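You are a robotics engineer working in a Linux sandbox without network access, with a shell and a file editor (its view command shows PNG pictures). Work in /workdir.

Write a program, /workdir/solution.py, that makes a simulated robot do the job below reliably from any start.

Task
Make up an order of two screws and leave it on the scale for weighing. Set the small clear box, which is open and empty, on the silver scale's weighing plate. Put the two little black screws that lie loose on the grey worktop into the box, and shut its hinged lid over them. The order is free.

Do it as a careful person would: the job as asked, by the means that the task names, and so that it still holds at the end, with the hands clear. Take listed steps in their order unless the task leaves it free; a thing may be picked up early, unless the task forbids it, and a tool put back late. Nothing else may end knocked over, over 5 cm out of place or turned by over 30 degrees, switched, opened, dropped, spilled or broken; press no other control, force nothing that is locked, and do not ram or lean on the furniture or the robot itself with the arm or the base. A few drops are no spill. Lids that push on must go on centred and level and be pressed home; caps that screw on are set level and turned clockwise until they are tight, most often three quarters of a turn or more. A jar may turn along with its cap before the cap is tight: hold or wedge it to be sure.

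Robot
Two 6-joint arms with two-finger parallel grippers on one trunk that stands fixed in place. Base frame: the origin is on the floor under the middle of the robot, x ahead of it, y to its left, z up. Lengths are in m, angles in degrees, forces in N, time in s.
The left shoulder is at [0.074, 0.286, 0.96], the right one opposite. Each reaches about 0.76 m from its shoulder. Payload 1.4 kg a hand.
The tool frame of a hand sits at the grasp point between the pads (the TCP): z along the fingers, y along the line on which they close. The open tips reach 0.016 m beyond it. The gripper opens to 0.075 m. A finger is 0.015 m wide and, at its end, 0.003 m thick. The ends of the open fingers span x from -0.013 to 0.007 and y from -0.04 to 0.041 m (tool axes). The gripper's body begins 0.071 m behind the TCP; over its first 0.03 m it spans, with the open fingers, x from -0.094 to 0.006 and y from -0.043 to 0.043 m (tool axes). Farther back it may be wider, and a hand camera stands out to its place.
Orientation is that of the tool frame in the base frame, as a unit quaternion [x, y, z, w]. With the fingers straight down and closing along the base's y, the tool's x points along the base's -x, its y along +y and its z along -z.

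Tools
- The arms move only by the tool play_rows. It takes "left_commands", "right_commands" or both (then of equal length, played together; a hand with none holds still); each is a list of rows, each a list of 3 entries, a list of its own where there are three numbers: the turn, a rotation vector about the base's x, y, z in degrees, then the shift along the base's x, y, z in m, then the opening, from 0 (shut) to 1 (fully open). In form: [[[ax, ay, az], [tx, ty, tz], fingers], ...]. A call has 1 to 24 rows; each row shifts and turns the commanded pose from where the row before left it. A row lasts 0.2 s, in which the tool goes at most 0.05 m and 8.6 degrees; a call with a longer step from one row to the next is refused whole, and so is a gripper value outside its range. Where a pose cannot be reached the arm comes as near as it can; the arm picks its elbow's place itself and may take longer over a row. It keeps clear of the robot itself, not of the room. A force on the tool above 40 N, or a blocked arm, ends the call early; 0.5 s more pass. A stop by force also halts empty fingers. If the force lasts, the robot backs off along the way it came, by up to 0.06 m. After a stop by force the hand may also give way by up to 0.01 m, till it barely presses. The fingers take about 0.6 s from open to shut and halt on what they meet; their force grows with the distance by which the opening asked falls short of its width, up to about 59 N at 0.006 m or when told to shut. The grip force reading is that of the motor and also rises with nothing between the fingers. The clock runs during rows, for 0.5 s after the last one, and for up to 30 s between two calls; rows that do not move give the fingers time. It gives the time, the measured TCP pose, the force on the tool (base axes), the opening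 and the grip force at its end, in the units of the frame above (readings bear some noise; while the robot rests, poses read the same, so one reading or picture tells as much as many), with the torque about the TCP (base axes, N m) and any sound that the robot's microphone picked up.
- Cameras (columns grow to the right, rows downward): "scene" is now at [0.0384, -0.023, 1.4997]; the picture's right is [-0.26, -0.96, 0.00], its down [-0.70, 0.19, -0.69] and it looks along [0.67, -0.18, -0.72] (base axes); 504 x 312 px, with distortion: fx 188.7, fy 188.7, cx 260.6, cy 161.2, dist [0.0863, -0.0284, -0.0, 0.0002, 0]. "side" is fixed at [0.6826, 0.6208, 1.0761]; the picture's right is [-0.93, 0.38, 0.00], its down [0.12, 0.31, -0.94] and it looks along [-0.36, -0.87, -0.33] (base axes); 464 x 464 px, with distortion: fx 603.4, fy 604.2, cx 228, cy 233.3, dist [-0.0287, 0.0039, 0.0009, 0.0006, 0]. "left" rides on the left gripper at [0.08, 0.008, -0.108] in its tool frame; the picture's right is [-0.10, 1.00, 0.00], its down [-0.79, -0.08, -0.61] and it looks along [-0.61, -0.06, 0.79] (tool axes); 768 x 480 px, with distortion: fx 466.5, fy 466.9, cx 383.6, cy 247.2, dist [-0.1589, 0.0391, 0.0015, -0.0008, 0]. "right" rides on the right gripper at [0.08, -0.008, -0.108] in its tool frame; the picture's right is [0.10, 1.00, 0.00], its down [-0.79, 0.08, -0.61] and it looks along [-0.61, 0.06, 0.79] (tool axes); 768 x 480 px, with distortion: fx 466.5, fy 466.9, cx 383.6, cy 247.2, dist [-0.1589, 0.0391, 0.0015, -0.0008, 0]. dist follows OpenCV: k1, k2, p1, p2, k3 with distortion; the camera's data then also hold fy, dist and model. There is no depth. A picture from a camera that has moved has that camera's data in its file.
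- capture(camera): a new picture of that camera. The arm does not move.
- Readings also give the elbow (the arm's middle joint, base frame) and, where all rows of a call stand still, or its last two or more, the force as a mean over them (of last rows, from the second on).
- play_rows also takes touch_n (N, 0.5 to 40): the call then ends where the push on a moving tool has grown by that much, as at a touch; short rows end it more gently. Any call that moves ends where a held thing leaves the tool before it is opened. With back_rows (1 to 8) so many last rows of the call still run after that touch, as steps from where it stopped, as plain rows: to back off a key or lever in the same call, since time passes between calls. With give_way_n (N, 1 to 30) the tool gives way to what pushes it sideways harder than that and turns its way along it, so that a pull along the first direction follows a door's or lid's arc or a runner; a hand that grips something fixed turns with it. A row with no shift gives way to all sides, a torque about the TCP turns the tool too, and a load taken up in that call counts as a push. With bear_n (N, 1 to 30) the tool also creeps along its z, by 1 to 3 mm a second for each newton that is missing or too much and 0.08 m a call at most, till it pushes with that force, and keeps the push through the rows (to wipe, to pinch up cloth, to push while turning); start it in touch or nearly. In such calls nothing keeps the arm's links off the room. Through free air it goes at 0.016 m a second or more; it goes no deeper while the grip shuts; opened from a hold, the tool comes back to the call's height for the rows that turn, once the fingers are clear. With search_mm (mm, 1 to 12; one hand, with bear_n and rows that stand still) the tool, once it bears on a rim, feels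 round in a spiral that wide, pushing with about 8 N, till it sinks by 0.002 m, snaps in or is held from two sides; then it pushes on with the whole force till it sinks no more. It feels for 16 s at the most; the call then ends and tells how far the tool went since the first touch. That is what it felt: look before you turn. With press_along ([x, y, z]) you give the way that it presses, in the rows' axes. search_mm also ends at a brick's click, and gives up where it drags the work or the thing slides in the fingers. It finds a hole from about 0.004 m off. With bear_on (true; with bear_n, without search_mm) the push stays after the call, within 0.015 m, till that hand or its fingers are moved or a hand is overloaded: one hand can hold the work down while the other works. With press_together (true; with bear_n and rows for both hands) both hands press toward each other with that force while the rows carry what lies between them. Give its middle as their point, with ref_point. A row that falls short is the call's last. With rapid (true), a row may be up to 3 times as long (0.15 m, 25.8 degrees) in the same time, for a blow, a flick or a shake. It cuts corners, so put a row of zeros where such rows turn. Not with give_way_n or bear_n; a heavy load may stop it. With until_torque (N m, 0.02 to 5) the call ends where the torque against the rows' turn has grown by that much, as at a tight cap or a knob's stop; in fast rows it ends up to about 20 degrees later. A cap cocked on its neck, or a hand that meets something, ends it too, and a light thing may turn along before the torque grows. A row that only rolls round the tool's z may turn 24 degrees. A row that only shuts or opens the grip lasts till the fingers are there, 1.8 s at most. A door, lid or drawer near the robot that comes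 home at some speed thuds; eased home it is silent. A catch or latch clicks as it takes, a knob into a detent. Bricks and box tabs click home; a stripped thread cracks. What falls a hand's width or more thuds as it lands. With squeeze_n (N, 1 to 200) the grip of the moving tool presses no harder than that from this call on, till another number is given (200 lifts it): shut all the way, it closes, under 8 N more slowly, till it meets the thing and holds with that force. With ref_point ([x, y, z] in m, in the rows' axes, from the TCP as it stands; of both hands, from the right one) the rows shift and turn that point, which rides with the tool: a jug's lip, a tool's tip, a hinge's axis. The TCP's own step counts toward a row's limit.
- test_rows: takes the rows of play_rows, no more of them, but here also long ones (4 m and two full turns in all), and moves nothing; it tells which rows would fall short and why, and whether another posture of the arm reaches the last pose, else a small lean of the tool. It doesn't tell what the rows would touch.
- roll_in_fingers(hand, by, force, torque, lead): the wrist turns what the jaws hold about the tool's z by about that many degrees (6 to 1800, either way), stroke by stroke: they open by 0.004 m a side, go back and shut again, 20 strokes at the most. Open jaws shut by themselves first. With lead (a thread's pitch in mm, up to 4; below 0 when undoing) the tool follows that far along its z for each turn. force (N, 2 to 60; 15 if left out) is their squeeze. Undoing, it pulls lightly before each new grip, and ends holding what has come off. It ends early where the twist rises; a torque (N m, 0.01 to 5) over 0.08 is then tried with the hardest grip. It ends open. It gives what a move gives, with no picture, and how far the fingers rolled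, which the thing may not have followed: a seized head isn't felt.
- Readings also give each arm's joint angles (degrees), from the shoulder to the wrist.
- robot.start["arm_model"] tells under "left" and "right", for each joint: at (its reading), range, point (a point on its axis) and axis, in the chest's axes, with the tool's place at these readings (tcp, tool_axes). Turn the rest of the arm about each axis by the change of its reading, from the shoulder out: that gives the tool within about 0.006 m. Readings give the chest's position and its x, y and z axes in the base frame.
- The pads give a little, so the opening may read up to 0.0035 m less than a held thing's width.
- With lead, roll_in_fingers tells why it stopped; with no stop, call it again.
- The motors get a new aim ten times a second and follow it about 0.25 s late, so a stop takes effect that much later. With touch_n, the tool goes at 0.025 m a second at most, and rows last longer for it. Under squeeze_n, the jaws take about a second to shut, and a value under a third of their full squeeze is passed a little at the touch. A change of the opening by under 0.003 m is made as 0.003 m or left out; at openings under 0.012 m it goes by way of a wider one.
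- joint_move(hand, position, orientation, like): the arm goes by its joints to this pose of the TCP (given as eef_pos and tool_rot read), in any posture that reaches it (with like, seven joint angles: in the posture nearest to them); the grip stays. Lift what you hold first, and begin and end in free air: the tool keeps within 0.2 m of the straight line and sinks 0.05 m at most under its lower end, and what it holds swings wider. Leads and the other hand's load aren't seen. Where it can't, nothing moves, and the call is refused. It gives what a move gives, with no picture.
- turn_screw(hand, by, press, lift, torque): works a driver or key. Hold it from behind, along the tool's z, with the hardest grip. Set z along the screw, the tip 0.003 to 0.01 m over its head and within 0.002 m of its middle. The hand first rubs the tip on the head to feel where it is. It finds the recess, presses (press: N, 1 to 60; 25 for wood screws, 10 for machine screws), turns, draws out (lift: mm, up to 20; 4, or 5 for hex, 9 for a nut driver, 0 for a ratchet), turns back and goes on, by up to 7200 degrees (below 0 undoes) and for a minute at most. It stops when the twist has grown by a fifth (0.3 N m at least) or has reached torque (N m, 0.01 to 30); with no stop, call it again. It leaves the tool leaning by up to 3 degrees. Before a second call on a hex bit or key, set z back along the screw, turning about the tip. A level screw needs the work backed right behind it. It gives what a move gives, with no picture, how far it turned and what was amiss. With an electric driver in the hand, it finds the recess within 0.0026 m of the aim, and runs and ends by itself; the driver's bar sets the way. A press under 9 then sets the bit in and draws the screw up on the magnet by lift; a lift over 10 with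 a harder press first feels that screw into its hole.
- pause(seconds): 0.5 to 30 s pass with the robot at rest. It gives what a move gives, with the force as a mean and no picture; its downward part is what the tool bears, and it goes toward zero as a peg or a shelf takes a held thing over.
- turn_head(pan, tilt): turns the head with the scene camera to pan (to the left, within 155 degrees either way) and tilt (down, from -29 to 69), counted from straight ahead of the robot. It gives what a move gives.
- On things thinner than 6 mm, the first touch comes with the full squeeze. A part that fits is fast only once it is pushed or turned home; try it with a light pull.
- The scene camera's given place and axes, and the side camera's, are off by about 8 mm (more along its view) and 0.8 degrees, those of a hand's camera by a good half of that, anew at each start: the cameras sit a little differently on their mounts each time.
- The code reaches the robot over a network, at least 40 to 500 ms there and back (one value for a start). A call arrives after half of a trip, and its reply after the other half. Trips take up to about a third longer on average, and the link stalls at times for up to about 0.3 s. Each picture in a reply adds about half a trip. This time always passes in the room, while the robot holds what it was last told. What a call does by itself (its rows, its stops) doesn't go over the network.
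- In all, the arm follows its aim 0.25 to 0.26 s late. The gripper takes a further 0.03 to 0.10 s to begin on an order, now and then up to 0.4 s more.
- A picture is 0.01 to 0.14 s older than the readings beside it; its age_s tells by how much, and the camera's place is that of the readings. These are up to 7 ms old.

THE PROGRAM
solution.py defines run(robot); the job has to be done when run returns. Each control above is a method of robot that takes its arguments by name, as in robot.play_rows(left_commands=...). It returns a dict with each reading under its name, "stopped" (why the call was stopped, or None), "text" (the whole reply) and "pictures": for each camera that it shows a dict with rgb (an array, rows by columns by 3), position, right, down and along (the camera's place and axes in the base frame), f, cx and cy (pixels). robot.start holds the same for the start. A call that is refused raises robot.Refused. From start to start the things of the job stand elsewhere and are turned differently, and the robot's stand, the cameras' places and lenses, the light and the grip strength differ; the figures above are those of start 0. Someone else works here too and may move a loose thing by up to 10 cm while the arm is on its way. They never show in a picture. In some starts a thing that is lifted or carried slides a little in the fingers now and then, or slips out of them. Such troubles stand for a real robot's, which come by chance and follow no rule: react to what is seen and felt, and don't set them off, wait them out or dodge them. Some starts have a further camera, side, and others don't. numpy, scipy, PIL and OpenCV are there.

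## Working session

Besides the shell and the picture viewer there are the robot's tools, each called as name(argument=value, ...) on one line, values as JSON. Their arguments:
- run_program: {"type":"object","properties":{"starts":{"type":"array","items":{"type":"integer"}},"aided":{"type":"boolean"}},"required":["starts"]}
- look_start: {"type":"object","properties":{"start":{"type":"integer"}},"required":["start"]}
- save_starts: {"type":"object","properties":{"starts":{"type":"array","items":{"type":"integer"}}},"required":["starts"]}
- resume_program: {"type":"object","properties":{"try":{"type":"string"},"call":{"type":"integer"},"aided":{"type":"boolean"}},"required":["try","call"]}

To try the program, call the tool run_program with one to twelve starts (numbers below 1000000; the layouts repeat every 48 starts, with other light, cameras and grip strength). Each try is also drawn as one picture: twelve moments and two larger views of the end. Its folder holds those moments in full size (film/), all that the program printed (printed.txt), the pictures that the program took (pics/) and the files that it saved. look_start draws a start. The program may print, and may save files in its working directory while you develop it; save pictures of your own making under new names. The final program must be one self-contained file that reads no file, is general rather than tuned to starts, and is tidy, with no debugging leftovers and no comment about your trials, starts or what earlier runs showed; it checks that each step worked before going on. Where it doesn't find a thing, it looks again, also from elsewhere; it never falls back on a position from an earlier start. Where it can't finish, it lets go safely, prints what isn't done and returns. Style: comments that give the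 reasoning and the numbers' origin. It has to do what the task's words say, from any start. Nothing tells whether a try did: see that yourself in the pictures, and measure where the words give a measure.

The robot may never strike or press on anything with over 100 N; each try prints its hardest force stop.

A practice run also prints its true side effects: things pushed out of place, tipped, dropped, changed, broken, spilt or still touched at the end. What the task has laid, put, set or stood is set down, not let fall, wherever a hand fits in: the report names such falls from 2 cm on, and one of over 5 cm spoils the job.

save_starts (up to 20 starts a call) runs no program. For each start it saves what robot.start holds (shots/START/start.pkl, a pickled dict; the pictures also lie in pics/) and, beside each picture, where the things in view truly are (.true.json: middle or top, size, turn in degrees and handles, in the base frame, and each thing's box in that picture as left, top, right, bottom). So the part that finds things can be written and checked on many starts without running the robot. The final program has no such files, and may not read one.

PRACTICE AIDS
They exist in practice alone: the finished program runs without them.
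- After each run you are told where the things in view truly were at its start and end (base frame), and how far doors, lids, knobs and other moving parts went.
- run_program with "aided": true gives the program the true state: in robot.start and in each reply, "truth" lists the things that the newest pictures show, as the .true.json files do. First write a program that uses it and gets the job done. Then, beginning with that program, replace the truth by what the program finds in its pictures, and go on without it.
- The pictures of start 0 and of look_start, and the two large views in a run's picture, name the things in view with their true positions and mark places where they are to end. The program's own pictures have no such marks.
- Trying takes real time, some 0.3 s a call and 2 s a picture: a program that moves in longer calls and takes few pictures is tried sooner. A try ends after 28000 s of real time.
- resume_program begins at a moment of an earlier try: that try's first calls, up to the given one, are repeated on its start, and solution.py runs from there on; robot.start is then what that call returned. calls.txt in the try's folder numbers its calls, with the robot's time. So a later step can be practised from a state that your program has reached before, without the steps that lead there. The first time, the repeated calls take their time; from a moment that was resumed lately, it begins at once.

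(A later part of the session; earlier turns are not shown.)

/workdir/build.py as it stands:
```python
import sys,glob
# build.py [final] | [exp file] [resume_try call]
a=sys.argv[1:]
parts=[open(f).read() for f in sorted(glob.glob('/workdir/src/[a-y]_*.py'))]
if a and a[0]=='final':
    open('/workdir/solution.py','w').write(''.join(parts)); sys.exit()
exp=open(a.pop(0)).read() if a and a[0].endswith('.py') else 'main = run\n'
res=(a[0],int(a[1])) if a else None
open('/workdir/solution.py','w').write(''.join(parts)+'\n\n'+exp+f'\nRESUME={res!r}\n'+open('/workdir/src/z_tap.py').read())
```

View /workdir/v/a.png

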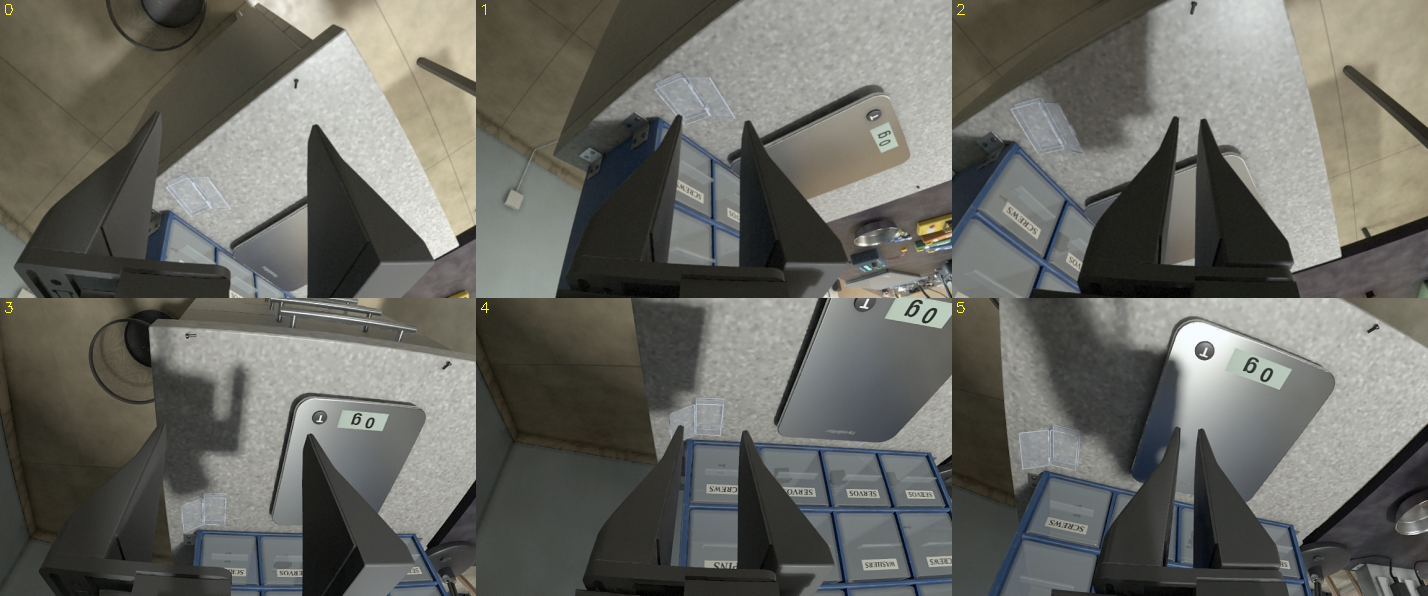

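```bash
cd /workdir && wc -l src/*.py build.py dev.py && cat src/a_base.py src/b_map.py
```

```text
  157 src/a_base.py
  251 src/b_map.py
  283 src/c_find.py
  201 src/d_arm.py
  122 src/e_plan.py
  131 src/f_job.py
   58 src/z_tap.py
    9 build.py
   39 dev.py
 1251 total
from functools import lru_cache
from itertools import product
from typing import NamedTuple

import cv2
import numpy as np
from scipy.ndimage import map_coordinates
from scipy.optimize import minimize
from scipy.spatial.transform import Rotation

UP = np.array([0.0, 0.0, 1.0])
TOP = 0.78
TIP = np.array([0.006, 0.0, 0.016])
FINGER = np.array([[6, 10.9, -20], [6, 6.7, -8], [6, 4.7, 4], [6, 2.5, 16], [6, 0, 16],
                   [-5, 0, 16], [-15.7, 0, 5], [-24.1, 0, -7]]) * 1e-3


def turn(vector):
    """Rotation matrix of a rotation vector in degrees."""
    return cv2.Rodrigues(np.radians(np.asarray(vector, float)))[0]


def turn_of(matrix):
    """Rotation vector, in degrees, of a rotation matrix."""
    return Rotation.from_matrix(matrix).as_rotvec(degrees=True)


def norm(vector):
    return float(np.linalg.norm(vector))


def wrap(angle, period=360.0):
    return (angle + period / 2) % period - period / 2


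def blur(image, sigma):
    return cv2.GaussianBlur(image, (0, 0), sigma)


def disc(radius):
    return cv2.getStructuringElement(cv2.MORPH_ELLIPSE, (2 * radius + 1,) * 2)


def cross(a, b):
    return np.array([a[1] * b[2] - a[2] * b[1], a[2] * b[0] - a[0] * b[2], a[0] * b[1] - a[1] * b[0]])


def angle_about(axis, a, b):
    """Angle that turns a into b about the axis."""
    a, b = a - axis * (a @ axis), b - axis * (b @ axis)
    return np.degrees(np.arctan2(axis @ cross(a, b), a @ b))


def attitude(heading, lean=0.0, bank=0.0):
    return turn([0, 0, heading]) @ turn([bank, 0, 0]) @ turn([0, -lean, 0]) @ np.diag([-1.0, 1.0, -1.0])


class Kinematics:
    """One arm's joints, from the robot's own arm model (its third entry is a dummy joint)."""

    JOINTS = [0, 1, 3, 4, 5, 6]

    def __init__(self, model, chest):
        self.at = np.array(model["at"])[self.JOINTS]
        self.range = np.array(model["range"])[self.JOINTS]
        self.points = np.array(model["point"])[self.JOINTS] + chest
        axes = np.array(model["axis"])[self.JOINTS]
        self.axes = axes / np.linalg.norm(axes, axis=1)[:, None]
        self.tcp = np.array(model["tcp"]) + chest
        self.tool = Rotation.from_matrix(np.array(model["tool_axes"]).T).as_matrix()
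        roll_point, roll_axis = self.points[5], self.axes[5]
        self.wrist = roll_point + roll_axis * ((self.points[4] - roll_point) @ roll_axis)

    def links(self, joints):
        """How each link has moved from the model's posture, as (rotation, shift)."""
        rotation, shift, moves = np.eye(3), np.zeros(3), []
        for point, axis, change in zip(self.points, self.axes, joints - self.at):
            step = turn(axis * change)
            shift, rotation = shift + rotation @ (point - step @ point), rotation @ step
            moves.append((rotation, shift))
        return moves

    def forward(self, joints):
        rotation, shift = self.links(joints)[-1]
        return rotation @ self.tcp + shift, rotation @ self.tool

    def inverse(self, tcp, tool):
        """Joint angles (elbow up) for a tool pose; beyond the arm's length, those of the stretched arm."""
        axes, points, pitch_axis = self.axes, self.points, self.axes[1]
        total = tool @ self.tool.T
        wrist = tcp + total @ (self.wrist - self.tcp)
        swing = angle_about(axes[0], self.wrist - points[0], wrist - points[0])
        back = turn(-swing * axes[0])
        wrist, total = back @ (wrist - points[0]) + points[0], back @ total
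        roll_axis = total @ axes[5]
        yaw_axis = cross(pitch_axis, roll_axis) * np.sign(cross(pitch_axis, axes[5]) @ axes[4])
        pitch = angle_about(pitch_axis, axes[4], yaw_axis)
        pitched = turn(pitch * pitch_axis)
        yaw = angle_about(axes[4], axes[5], pitched.T @ roll_axis)
        roll = angle_about(axes[5], axes[4], turn(-yaw * axes[4]) @ pitched.T @ total @ axes[4])
        spans = np.array([wrist - pitched @ (self.wrist - points[3]) - points[1],
                          points[2] - points[1], points[3] - points[2]])
        goal, upper, fore = spans - np.outer(spans @ pitch_axis, pitch_axis)
        cosine = (goal @ goal - upper @ upper - fore @ fore) / (2 * norm(upper) * norm(fore))
        bend = angle_about(pitch_axis, upper, fore)
        elbow = np.sign(bend) * np.degrees(np.arccos(np.clip(cosine, -1, 1))) - bend
        shoulder = angle_about(pitch_axis, upper + turn(elbow * pitch_axis) @ fore, goal)
        return self.at + [swing, shoulder, elbow, pitch - shoulder - elbow, yaw, roll]

    def weight_moments(self, joints):
        """Rough moments (N m) of the arm's own weight about its joints."""
        moves = self.links(joints)
        masses = [(2, 1.2, (self.points[2] + self.points[3]) / 2), (3, 0.8, self.points[4]),
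                  (5, 0.9, self.wrist + 0.06 * self.tool[:, 2])]
        moments = np.zeros(6)
        for link, mass, centre in masses:
            centre = moves[link][0] @ centre + moves[link][1]
            for j in range(link + 1):
                arm = centre - moves[j][0] @ self.points[j] - moves[j][1]
                axis = moves[j][0] @ self.axes[j]
                moments[j] += 9.8 * mass * (arm[0] * axis[1] - arm[1] * axis[0])
        return moments


class Calibration:
    """What lies between one arm's readings and the truth."""

    SPREAD = np.r_[[1.5, 1.0, 1.0, 2.5, 2.5, 2.5], [0.1, 0.1, 0.5, 0.5], [0.5] * 3, [0.0003, 0.0003, 0.0006]]

    def __init__(self, kinematics, picture, tcp, tool):
        self.kinematics = kinematics
        place, axes = camera_pose(picture)
        self.given_place, self.given_axes = tool.T @ (place - tcp), tool.T @ axes
        self.tip_seen = (TIP - self.given_place) @ self.given_axes
        self.errors = np.zeros(len(self.SPREAD))

    def slack(self, moments, errors):
        return errors[:6] + np.r_[0, errors[6:10], 0] * moments

    def mount(self, errors=None):
        errors = self.errors if errors is None else errors
        axes = self.given_axes @ turn(errors[10:13])
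        return TIP - axes @ (self.tip_seen + errors[13:16]), axes

    def true_pose(self, tcp, tool):
        joints = self.kinematics.inverse(tcp, tool)
        return self.kinematics.forward(joints + self.slack(self.kinematics.weight_moments(joints), self.errors))

    def joints_for(self, tcp, tool):
        """What the joints read when the tool truly has this pose."""
        joints = self.kinematics.inverse(tcp, tool)
        return joints - self.slack(self.kinematics.weight_moments(joints), self.errors)


def camera_pose(picture):
    axes = np.array([picture["right"], picture["down"], picture["along"]], float).T
    return np.array(picture["position"], float), Rotation.from_matrix(axes).as_matrix()


GRID = 0.001
GRID_X, GRID_Y = np.meshgrid(np.arange(0.24, 0.82, GRID), np.arange(-0.38, 0.40, GRID))
GRID_POINTS = np.dstack([GRID_X, GRID_Y, np.full_like(GRID_X, TOP)]).astype(np.float32)


class View:
    """A hand camera's picture, with the best estimate of where it was taken from."""

    def __init__(self, picture, calibration, gap, loaded=False):
        self.rgb, self.calibration, self.gap, self.loaded = picture["rgb"], calibration, gap, loaded
        self.focal = picture["f"]
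        self.matrix = np.array([[picture["f"], 0, picture["cx"]],
                                [0, picture.get("fy", picture["f"]), picture["cy"]], [0, 0, 1.0]])
        self.distortion = np.array(picture.get("dist", [0] * 5), float)
        place, axes = camera_pose(picture)
        tool = axes @ calibration.given_axes.T
        self.joints = calibration.kinematics.inverse(place - tool @ calibration.given_place, tool)
        self.moments = calibration.kinematics.weight_moments(self.joints)
        self.place, self.axes = self.predicted(calibration.errors)
        self.grey = np.log(self.rgb.astype(np.float32).mean(2) + 8)
        self.mask_hand(8)
        self.matches = 0

    def predicted(self, errors):
        """The camera's pose by the arm's calibration alone."""
        tcp, tool = self.calibration.kinematics.forward(self.joints + self.calibration.slack(self.moments, errors))
        place, axes = self.calibration.mount(errors)
        return tcp + tool @ place, tool @ axes

    def pixels(self, seen):
        """Pixels of points given in the camera's axes."""
        depth = np.maximum(seen[..., 2], 1e-4)
        x, y = np.clip(seen[..., 0] / depth, -1.4, 1.4), np.clip(seen[..., 1] / depth, -1.4, 1.4)
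        k1, k2, p1, p2, k3 = self.distortion.tolist()
        (fx, _, cx), (_, fy, cy), _ = self.matrix.tolist()
        r = x * x + y * y
        gain = 1 + r * (k1 + r * (k2 + r * k3))
        return np.stack([fx * (x * gain + 2 * p1 * x * y + p2 * (r + 2 * x * x)) + cx,
                         fy * (y * gain + p1 * (r + 2 * y * y) + 2 * p2 * x * y) + cy], -1)

    def project(self, points):
        return self.pixels((points - self.place.astype(points.dtype)) @ self.axes.astype(points.dtype))

    def back_project(self, pixels, height):
        flat = cv2.undistortPointsIter(np.asarray(pixels, float).reshape(-1, 1, 2), self.matrix, self.distortion,
                                       None, None, (cv2.TERM_CRITERIA_COUNT, 20, 0))[:, 0]
        return hit_plane(self.place, self.axes, np.c_[flat, np.ones(len(flat))], height)

    def mask_hand(self, margin):
        """Mark the pixels that the fingers and the gripper's body leave free."""
        place, axes = self.calibration.mount()
        tip = [(x, y, z) for x, y, z in FINGER[1:7]]
        root = [(0.006, 0, -0.008), (0.006, 0.0067, -0.008), (0.008, 0.027, -0.048), (0.008, 0.027, -0.066),
                (0.008, 0, -0.066), (-0.0157, 0, 0.005), (-0.08, 0, -0.06), (-0.08, 0.027, -0.06)]
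        parts = [(np.array(part) + [0, self.gap / 2, 0]) * [1, side, 1] for part in (tip, root) for side in (-1, 1)]
        parts.append(np.array([(x, y, z) for x in (0.008, -0.05) for y in (-0.065, 0.065) for z in (-0.056, -0.09)]))
        free = np.ones(self.grey.shape, np.uint8)
        for part in parts:
            cv2.fillConvexPoly(free, cv2.convexHull(self.pixels((part - place) @ axes).astype(np.int32)), 0)
        self.free = cv2.erode(free, disc(margin))

    def flatten(self):
        """Lay the picture flat on the worktop and keep only its speckle."""
        pixels = self.project(GRID_POINTS)
        distance = np.linalg.norm(GRID_POINTS - self.place.astype(np.float32), axis=2)
        pixel_size = distance / np.float32(self.focal)
        self.seen = cv2.remap(self.free, pixels, None, cv2.INTER_NEAREST) > 0
        self.seen &= pixel_size * distance / (self.place[2] - TOP) < 3 * GRID
        near = np.clip(2 - pixel_size / (0.3 * GRID), 0, 1)
        fine, coarse = (cv2.remap(blur(self.grey, s), pixels, None, cv2.INTER_LINEAR) for s in (0.7, 2.0))
        weight = self.seen.astype(np.float32)
        flat = (fine + (coarse - fine) * near) * weight
        band = (blur(flat, 0.7) / (blur(weight, 0.7) + 1e-6) - blur(flat, 2.5) / (blur(weight, 2.5) + 1e-6)) * weight
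        self.speckle = band / (np.sqrt(blur(band * band, 4)) + np.float32(0.005))
        energy = np.sqrt(blur(band * band, 4))
        self.worktop = self.seen & (energy > 0.008) & (energy < 0.05)
        self.flattened_from = self.place.copy(), self.axes.copy()

    def rays_of(self, cells):
        points = np.c_[GRID_X[0, 0] + cells[:, 0] * GRID, GRID_Y[0, 0] + cells[:, 1] * GRID, np.full(len(cells), TOP)]
        seen = (points - self.flattened_from[0]) @ self.flattened_from[1]
        return seen / seen[:, 2:]


def hit_plane(place, axes, rays, height):
    directions = rays @ axes.T
    return place + directions * ((height - place[2]) / np.minimum(directions[:, 2], -1e-3))[:, None]


def sample(image, pixels, order=1):
    return map_coordinates(image, [pixels[..., 1], pixels[..., 0]], order=order)


def climb(score, start, steps):
    """The nearest maximum of a score, and its value."""
    start, steps = np.asarray(start, float), np.asarray(steps, float)
    simplex = np.r_[np.zeros((1, len(start))), np.eye(len(start))]
    best = minimize(lambda x: -score(start + x * steps), simplex[0], method="Nelder-Mead",
                    options=dict(initial_simplex=simplex, xatol=0.05, fatol=1e-3))
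    return start + best.x * steps, -best.fun


def measure_fingertips(views):
    """Fit the fingers' outline to one hand's pictures: that gives the camera's true seat."""
    calibration = views[0].calibration
    share = np.linspace(0.12, 0.88, 5)[:, None, None]
    points = (FINGER[:-1] + share * np.diff(FINGER, axis=0)).reshape(-1, 3)
    along = np.tile(np.diff(FINGER, axis=0), (len(share), 1)) * 0.01
    edges = []
    for view in views:
        smooth = blur(view.grey, 1.0)
        slopes = cv2.Sobel(smooth, -1, 1, 0) / 8, cv2.Sobel(smooth, -1, 0, 1) / 8
        for side in (-1, 1):
            outline = (points + [0, view.gap / 2, 0]) * [1, side, 1]
            seen = (outline - calibration.given_place) @ calibration.given_axes
            step = view.pixels(seen + (along * [side, 1, side]) @ calibration.given_axes) - view.pixels(seen)
            outward = np.c_[-step[:, 1], step[:, 0]] / np.linalg.norm(step, axis=1)[:, None]
            edges.append((view, seen, outward, slopes))

    def score(shift, order=1):
        total = 0
        for view, seen, outward, slopes in edges:
            pixels = view.pixels(seen + shift[..., None, :])
            rise = sample(slopes[0], pixels, order) * outward[:, 0] + sample(slopes[1], pixels, order) * outward[:, 1]
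            total = total + np.tanh(np.maximum(rise, -0.5 * rise) / 0.06).mean(-1)
        return total / len(edges)

    across = np.arange(-16, 16.1, 0.7)
    shifts = np.stack(np.meshgrid(across, across, np.arange(-15, 15.1, 3)), -1).reshape(-1, 3) * 1e-3
    shift, quality = climb(score, shifts[np.argmax(score(shifts, 0))], [3e-4, 3e-4, 1e-3])
    calibration.tip_seen = (TIP - calibration.given_place) @ calibration.given_axes + shift
    return quality


def match_speckle(a, b, reach):
    """Rays of both views to the same worktop spots, searched within reach cells."""
    half, pitch = 12, 14
    inside = cv2.erode(a.seen.astype(np.uint8), np.ones((2 * half + 1,) * 2, np.uint8), borderValue=0) > 0
    pad = reach + half
    other = cv2.copyMakeBorder(b.speckle, pad, pad, pad, pad, cv2.BORDER_CONSTANT)
    pairs = []
    for i, j in np.argwhere((inside & b.seen)[::pitch, ::pitch]) * pitch:
        patch = a.speckle[i - half:i + half + 1, j - half:j + half + 1]
        likeness = cv2.matchTemplate(other[i:i + 2 * pad + 1, j:j + 2 * pad + 1], patch, cv2.TM_CCOEFF_NORMED)
        _, peak, _, (u, v) = cv2.minMaxLoc(likeness)
        if peak < 0.45 or min(u, v) < 1 or max(u, v) > 2 * reach - 1:
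            continue
        row, column = likeness[v, u - 1:u + 2].copy(), likeness[v - 1:v + 2, u].copy()
        likeness[max(v - 3, 0):v + 4, max(u - 3, 0):u + 4] = 0
        if likeness.max() < 0.8 * peak:
            du, dv = ((s[2] - s[0]) / (2 * (2 * s[1] - s[0] - s[2]) + 1e-6) for s in (row, column))
            pairs.append([j, i, j + u - reach + du, i + v - reach + dv])
    if len(pairs) < 8:
        return None
    pairs = np.array(pairs)
    _, agree = cv2.findHomography(pairs[:, :2], pairs[:, 2:], cv2.RANSAC, 1.0)
    pairs = pairs[agree[:, 0] > 0]
    return (a.rays_of(pairs[:, :2]), b.rays_of(pairs[:, 2:])) if len(pairs) >= 8 else None


class WorktopMap:
    """Ties all pictures together by the worktop's speckle, and calibrates both arms with them."""

    def __init__(self, calibrations):
        self.calibrations, self.views, self.links = calibrations, [], []

    def begin(self, views):
        self.views = list(views)
        for reach in (45, 8):
            for view in views:
                view.flatten()
            self.links = []
            for k, view in enumerate(views):
                self.link(view, views[:k], reach, len(views))
            self.adjust(views)
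        for view in views:
            view.flatten()

    def add(self, view):
        known = [v for v in self.views if v.matches >= 60 and norm(v.place - view.place) > 0.05]
        self.views.append(view)
        for reach in (20, 6):
            self.links = [link for link in self.links if link[0] is not view]
            view.flatten()
            self.link(view, known, reach, 3)
            self.adjust([view])
        view.flatten()

    def link(self, view, others, reach, most):
        view.matches = 0
        for other in sorted(others, key=lambda v: -np.count_nonzero(v.seen & view.seen))[:most]:
            rays = match_speckle(view, other, reach)
            if rays:
                self.links.append((view, other, *rays))
                view.matches += len(rays[0])
                other.matches += len(rays[0])

    def adjust(self, views):
        """Gauss-Newton over these views' poses and both arms' calibration."""
        size = len(Calibration.SPREAD)
        slots = {c: np.arange(size) + size * k for k, c in enumerate(self.calibrations)}
        slots.update({v: np.arange(6) + size * len(self.calibrations) + 6 * k for k, v in enumerate(views)})
        count = size * len(self.calibrations) + 6 * len(views)
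        unit = np.array([0.001] * 3 + [0.2] * 3)

        def nudged(view, step):
            step = step * unit
            return view.place + step[:3], turn(step[3:]) @ view.axes

        def accumulate(residual, owners, sizes, softness):
            """Add one group of residuals, with numeric derivatives and outliers weighed down."""
            zero = np.zeros(sum(sizes))
            value = residual(*np.split(zero, sizes[:1]))
            active = np.concatenate([np.full(n, o in slots) for o, n in zip(owners, sizes)])
            index = np.concatenate([slots[o] for o in owners if o in slots])
            slope = np.array([residual(*np.split(step * 0.01, sizes[:1])) - value
                              for step in np.eye(len(zero))[active]]) / 0.01
            weight = 1 / np.sqrt(1 + (value / softness) ** 2)
            normal[np.ix_(index, index)] += (slope * weight) @ slope.T
            gradient[index] += (slope * weight) @ value

        for _ in range(12):
            normal, gradient = np.zeros((count, count)), np.zeros(count)
            for calibration in self.calibrations:
                normal[slots[calibration], slots[calibration]] += 1
                gradient[slots[calibration]] += calibration.errors / calibration.SPREAD
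            for view in self.views:
                def off_model(errors, step):
                    place, axes = nudged(view, step)
                    expected = view.predicted(view.calibration.errors + errors * Calibration.SPREAD)
                    off = np.r_[(place - expected[0]) / 0.0005, turn_of(axes @ expected[1].T) / 0.2]
                    return off / (5 if view.loaded else 1)
                if view.matches or view in slots:
                    accumulate(off_model, (view.calibration, view), (size, 6), 3.0)
            for a, b, rays_a, rays_b in self.links:
                def mismatch(step_a, step_b):
                    pose_a, pose_b = nudged(a, step_a), nudged(b, step_b)
                    in_b = (hit_plane(*pose_a, rays_a, TOP) - pose_b[0]) @ pose_b[1]
                    in_a = (hit_plane(*pose_b, rays_b, TOP) - pose_a[0]) @ pose_a[1]
                    return np.r_[in_b / in_b[:, 2:] - rays_b, in_a / in_a[:, 2:] - rays_a][:, :2].ravel() * a.focal / 1.5
                if a in slots or b in slots:
                    accumulate(mismatch, (a, b), (6, 6), 0.7)
            change = -np.linalg.solve(normal, gradient)
            for calibration in self.calibrations:
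                calibration.errors += change[slots[calibration]] * calibration.SPREAD
            for view in views:
                view.place, view.axes = nudged(view, change[slots[view]])
            if np.abs(change).max() < 0.05:
                break
```

```bash
cd /workdir && cat src/c_find.py
```

```text
PLATE = TOP + 0.018
SCALE_HALF = np.array([0.110, 0.085])
PAN_MIDDLE = np.array([0.018, 0.0, 0.0])
BOX_HALF = np.array([0.0305, 0.0165])
BOX_HEIGHT = 0.011
HINGE = np.array([0.0, 0.017, 0.012])
LID_WIDTH = 0.034
LID_OPEN = 150.0
SCREW_AXIS = 0.0025


class Place:
    """Where a thing stands: the point under its middle, and its turn about the vertical."""

    def __init__(self, x, y, z, yaw, score=0.0):
        self.point, self.yaw, self.score = np.array([x, y, z]), wrap(yaw), score
        self.axes = turn([0, 0, yaw])

    def to_world(self, points):
        return np.asarray(points) @ self.axes.T + self.point

    def to_local(self, points):
        return (np.asarray(points) - self.point) @ self.axes


def along_lines(corners, spacing, closed=True):
    """Points along a polygon's sides, each with the side's direction (rows of six)."""
    corners = np.array(corners, float)
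    rows = []
    for a, b in zip(corners, np.roll(corners, -1, 0) if closed else corners[1:]):
        count = max(1, round(norm(b - a) / spacing))
        rows += [np.r_[a + (b - a) * (k + 0.5) / count, (b - a) / norm(b - a)] for k in range(count)]
    return np.array(rows)


def rectangle(half, z, middle=(0, 0)):
    return [(middle[0] + i * half[0], middle[1] + j * half[1], z) for i, j in ((1, 1), (-1, 1), (-1, -1), (1, -1))]


def scale_outline(spacing):
    radius = 0.02
    angles = np.radians([90 * k + a for k in range(4) for a in (0, 30, 60, 90)])
    middles = np.repeat(rectangle(SCALE_HALF - radius, 0), 4, axis=0)
    ring = np.radians(np.arange(0, 360, 45))
    return np.r_[along_lines(middles + radius * np.c_[np.cos(angles), np.sin(angles), 0 * angles], spacing * 2),
                 along_lines(rectangle((0.0125, 0.0305), 0, (-0.086, 0)), spacing),
                 along_lines([-0.086, -0.055, 0] + 0.0085 * np.c_[np.cos(ring), np.sin(ring), 0 * ring], spacing)]


def lid_point(angle, out, along=0.0):
    """A point of the lid, so far out from the hinge, in the box's own axes."""
    return HINGE + [along, -out * np.cos(np.radians(angle)), out * np.sin(np.radians(angle))]


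def tray_outline(spacing):
    return np.r_[along_lines(rectangle(BOX_HALF, BOX_HEIGHT - 0.0005), spacing),
                 along_lines(rectangle(BOX_HALF, 0.0008), spacing * 1.5)]


def lid_outline(angle, spacing):
    corners = [lid_point(angle, out, side * BOX_HALF[0])
               for out, side in ((0.001, 1), (LID_WIDTH, 1), (LID_WIDTH, -1), (0.001, -1))]
    return along_lines(corners, spacing, closed=False)


def edge_field(view, distance):
    """Edges as complex numbers: strength up to 1, angle twice the edge's direction."""
    smooth = blur(view.grey, np.clip(0.0008 * view.focal / distance, 1.0, 2.5))
    slope = cv2.Sobel(smooth, -1, 1, 0) / 8 + 1j * cv2.Sobel(smooth, -1, 0, 1) / 8
    return -slope ** 2 / (np.abs(slope) ** 2 + 0.025 ** 2) * view.free


def ridge_field(view, distance):
    """The same for thin pale lines, as the clear box's edges are."""
    sigma = np.clip(0.0005 * view.focal / distance, 1.1, 2.2)
    colours = np.log(view.rgb.astype(np.float32) + 10)
    smooth = blur(colours[..., 2] - 0.5 * colours[..., 0], sigma)
    xx, yy, xy = (cv2.Sobel(smooth, -1, *order) * sigma ** 2 / 4 for order in ((2, 0), (0, 2), (1, 1)))
    field = (xx - yy) + 2j * xy
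    strength = np.clip(np.minimum(-(xx + yy), np.abs(field)), 0, None)
    return field / (np.abs(field) + 1e-6) * np.tanh(strength / 0.02) * view.free


class Evidence:
    """How well lines in space agree with the edges or ridges of some pictures."""

    def __init__(self, views, field_of, near):
        self.views = views
        fields = [field_of(v, norm(v.place - near)) for v in views]
        self.fields = [np.dstack([f.real, f.imag, v.free]).astype(np.float32) for f, v in zip(fields, views)]

    def at(self, points, directions):
        """Agreement (-1 to 1) of each line piece, and the number of pictures that show it."""
        total, shown = 0, 0
        for view, field in zip(self.views, self.fields):
            pixels = view.project(points)
            step = view.project(points + 0.001 * directions) - pixels
            step = step[..., 0] + 1j * step[..., 1]
            values = np.stack([sample(field[..., k], pixels) for k in range(3)], -1)
            total = total + ((values[..., 0] + 1j * values[..., 1]) * np.conj(step) / (step + 1e-9)).real
            shown = shown + values[..., 2]
        return total, shown

    def score(self, outline, place):
        total, shown = self.at(place.to_world(outline[:, :3]), outline[:, 3:] @ place.axes.T)
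        return np.mean((total - 0.1 * shown) / np.maximum(shown, 1) ** 0.7) / max(shown.max(), 1) ** 0.3

    def refine(self, outline, place):
        z = place.point[2]
        best, score = climb(lambda p: self.score(outline, Place(p[0], p[1], z, p[2])),
                            [*place.point[:2], place.yaw], [0.001, 0.001, 1.5])
        return Place(best[0], best[1], z, best[2], score)

    def search(self, outline, low, high, z, yaws, cell, keep=5):
        """The likeliest places of an outline whose middle lies between two corners of the floor plan."""
        border = int(np.linalg.norm(outline[:, :2], axis=1).max() / cell) + 2
        xs, ys = (np.arange(a - border * cell, b + border * cell, cell) for a, b in zip(low, high))
        plan = np.dstack([*np.meshgrid(xs, ys), np.zeros((len(ys), len(xs)))]).astype(np.float32)
        fields = [blur(f, 0.8) for f in self.fields]
        layers, maps = {}, {}

        def agreement(height, heading, rise):
            if height not in layers:
                points = plan + np.float32([0, 0, z + height * 0.002])
                layers[height] = []
                for view, field in zip(self.views, fields):
                    pixels = view.project(points)
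                    steps = [(view.project(points + 0.002 * e) - pixels).view(np.complex64)[..., 0]
                             for e in np.eye(3, dtype=np.float32)]
                    layers[height].append((cv2.remap(field, pixels, None, cv2.INTER_LINEAR), steps))
            if (height, heading, rise) not in maps:
                direction = turn([0, 0, heading * 15]) @ turn([0, -rise * 15, 0])[:, 0]
                total, shown = 0, 0
                for values, steps in layers[height]:
                    step = sum(float(d) * s for d, s in zip(direction, steps))
                    total = total + ((values[..., 0] + 1j * values[..., 1]) * np.conj(step) / (step + 1e-9)).real
                    shown = shown + values[..., 2]
                maps[height, heading, rise] = total / np.maximum(shown, 1) ** 0.7
            return maps[height, heading, rise]

        rows, columns = len(ys) - 2 * border, len(xs) - 2 * border
        found = []
        for yaw in yaws:
            axes, total = turn([0, 0, yaw]), np.zeros((rows, columns), np.float32)
            for point, direction in zip(outline[:, :3] @ axes.T, outline[:, 3:] @ axes.T):
                rise = round(np.degrees(np.arcsin(direction[2])) / 15)
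                heading = round(np.degrees(np.arctan2(direction[1], direction[0])) / 15) % (24 if rise else 12)
                j, i = np.round(point[:2] / cell).astype(int) + border
                total += agreement(round(point[2] / 0.002), heading, rise)[i:i + rows, j:j + columns]
            _, peak, _, (j, i) = cv2.minMaxLoc(total)
            found.append(Place(xs[j + border], ys[i + border], z, yaw, peak))
        distinct = []
        for place in sorted(found, key=lambda p: -p.score):
            if all(norm(place.point - p.point) > 4 * cell or abs(wrap(place.yaw - p.yaw)) > 10 for p in distinct):
                distinct.append(place)
        return distinct[:keep]


WORK_LOW, WORK_HIGH = np.array([0.28, -0.34]), np.array([0.76, 0.36])


def find_scale(views):
    evidence = Evidence(views, edge_field, np.array([0.5, 0, PLATE]))
    guesses = evidence.search(scale_outline(0.008), WORK_LOW + 0.08, WORK_HIGH - 0.08, PLATE, range(0, 360, 3), 0.002)
    return max((evidence.refine(scale_outline(0.004), g) for g in guesses), key=lambda p: p.score)


def box_outline(angle, spacing):
    return np.r_[tray_outline(spacing), lid_outline(angle, spacing)]


def find_box(views, low, high, z, yaws=range(0, 360, 4), angle=LID_OPEN, cell=0.0015):
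    evidence = Evidence(views, ridge_field, np.r_[(low + high) / 2, z])
    guesses = evidence.search(box_outline(angle, 0.006), low, high, z, yaws, cell)
    return sorted((evidence.refine(box_outline(angle, 0.003), g) for g in guesses), key=lambda p: -p.score)


def refind_box(views, box, reach, angles=(LID_OPEN,)):
    """The box within that reach of its last place, and which of these lid angles fits best."""
    evidence = Evidence(views, ridge_field, box.point)
    outline = box_outline(angles[0], 0.005) if len(angles) == 1 else tray_outline(0.004)
    low, high = box.point[:2] - reach, box.point[:2] + reach
    best = None
    for guess in evidence.search(outline, low, high, box.point[2], box.yaw + np.arange(-24, 25, 3), 0.001, 3):
        guess = evidence.refine(outline, guess)
        angle = max(angles, key=lambda a: evidence.score(lid_outline(a, 0.003), guess))
        guess = evidence.refine(box_outline(angle, 0.003), guess)
        if best is None or guess.score > best[0].score:
            best = guess, angle
    return best


def find_cabinet(views, scale):
    """The foot of the blue cabinet's front, its x axis pointing into the cabinet; None if it isn't seen."""
    feet = []
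    for view in views:
        if view.matches < 60:
            continue
        pixels = view.project(GRID_POINTS)
        colours = blur(np.log(view.rgb.astype(np.float32) + 6), 1.0)
        blue = cv2.remap(colours[..., 2] - colours[..., 0], pixels, None, cv2.INTER_LINEAR)
        blue = (blue > np.median(blue[view.worktop]) + 0.35) & (cv2.remap(view.free, pixels, None, cv2.INTER_NEAREST) > 0)
        blue &= ~hidden_by_scale(view, scale, GRID_POINTS, 0.004)
        blue = cv2.morphologyEx(blue.astype(np.uint8), cv2.MORPH_OPEN, np.ones((5, 5), np.uint8)) > 0
        rows = np.flatnonzero(blue.any(1))[::4]
        feet += [(GRID_X[0, j], GRID_Y[i, 0]) for i, j in zip(rows, blue[rows].argmax(1))]
    if len(feet) < 15:
        return None
    fronts = []
    for yaw in np.arange(-60, 60.1, 0.5):
        inward = turn([0, 0, yaw])[:2, 0]
        depth = np.sort(np.array(feet) @ inward)
        support = np.searchsorted(depth, depth + 0.005) - np.arange(len(depth)) * 1.5
        fronts.append(Place(*inward * depth[support.argmax()], TOP, yaw, support.max()))
    best = max(fronts, key=lambda front: front.score)
    return best if best.score >= 12 else None


def scale_distance(scale, points):
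    """How far points lie outside the scale's rounded footprint (negative inside)."""
    beyond = np.abs(scale.to_local(points)[..., :2]) - (SCALE_HALF - 0.02)
    return np.linalg.norm(np.maximum(beyond, 0), axis=-1) + np.minimum(beyond.max(-1), 0) - 0.02


def hidden_by_scale(view, scale, points, margin):
    """Whether worktop points lie under the scale or, as this view looks, behind it."""
    raised = view.place + (points - view.place) * (view.place[2] - PLATE) / (view.place[2] - points[..., 2:])
    return np.minimum(scale_distance(scale, points), scale_distance(scale, raised)) < margin


def darkness(view):
    """How much darker each pixel is than its surroundings, from 0 to 1."""
    bright = blur(view.rgb.astype(np.float32).mean(2), 0.8)
    around = cv2.morphologyEx(cv2.morphologyEx(bright, cv2.MORPH_OPEN, disc(3)), cv2.MORPH_CLOSE, disc(11))
    return np.clip(1 - (bright + 2) / (around + 2), 0, 1)


def screw_shape(view, place, origin, size, fine=3):
    """A lying M3 x 8 screw's silhouette in a window of the picture."""
    ring = np.radians(np.arange(0, 360, 30))
    shape = np.zeros((size * fine, size * fine), np.uint8)
    for ends, radius in (((-0.0055, -0.0025), 0.00275), ((-0.0025, 0.0055), 0.0015)):
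        points = [(x, radius * np.cos(a), SCREW_AXIS - 0.1 * x + radius * np.sin(a)) for x in ends for a in ring]
        pixels = (view.project(place.to_world(points)) - origin + 0.5) * fine - 0.5
        cv2.fillConvexPoly(shape, cv2.convexHull(np.round(pixels).astype(np.int32)), 255)
    return blur(cv2.resize(shape, (size, size), interpolation=cv2.INTER_AREA).astype(np.float32) / 255, 1.0)


def fit_screw(view, dark, pixel, z):
    """The screw that best explains a dark spot; its score is the likeness, up to 1."""
    point = view.back_project([pixel], z + SCREW_AXIS)[0]
    half = int(0.009 * view.focal / norm(point - view.place)) + 3
    slack = half // 2 + 1
    origin = np.round(pixel) - half
    window = cv2.getRectSubPix(dark, (2 * (half + slack) + 1,) * 2, tuple((origin + half).astype(float)))
    best = None
    for yaws in (np.arange(0, 360, 20), np.array([-10, -5, 5, 10])):
        for yaw in yaws + (best.yaw if best else 0):
            shape = screw_shape(view, Place(*point[:2], z, yaw), origin, 2 * half + 1)
            _, likeness, _, shift = cv2.minMaxLoc(cv2.matchTemplate(window, shape, cv2.TM_CCOEFF_NORMED))
            if best is None or likeness > best.score:
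                middle = view.back_project([pixel + np.array(shift) - slack], z + SCREW_AXIS)[0]
                best = Place(*middle[:2], z, yaw, likeness)
    return best


def spot_screws(view, z, allowed):
    """Screws lying by themselves on the level z, at points that pass the test given; the likeliest first."""
    dark = darkness(view)
    count, labels, stats, middles = cv2.connectedComponentsWithStats((dark > 0.4).astype(np.uint8))
    found = []
    if count > 1:
        points = view.back_project(middles[1:], z + SCREW_AXIS)
        for k in np.flatnonzero(allowed(points)) + 1:
            left, top, width, height, area = stats[k]
            pixel_size = norm(points[k - 1] - view.place) / view.focal
            window = np.s_[max(top - 2, 0):top + height + 2, max(left - 2, 0):left + width + 2]
            whole = min(left, top) > 1 and view.free[window].shape == (height + 4, width + 4) and view.free[window].all()
            if whole and 8e-6 < area * pixel_size ** 2 < 9e-5 and max(width, height) * pixel_size < 0.018:
                found.append(fit_screw(view, dark, middles[k], z))
    return sorted((screw for screw in found if screw.score > 0.7), key=lambda screw: -screw.score)
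```

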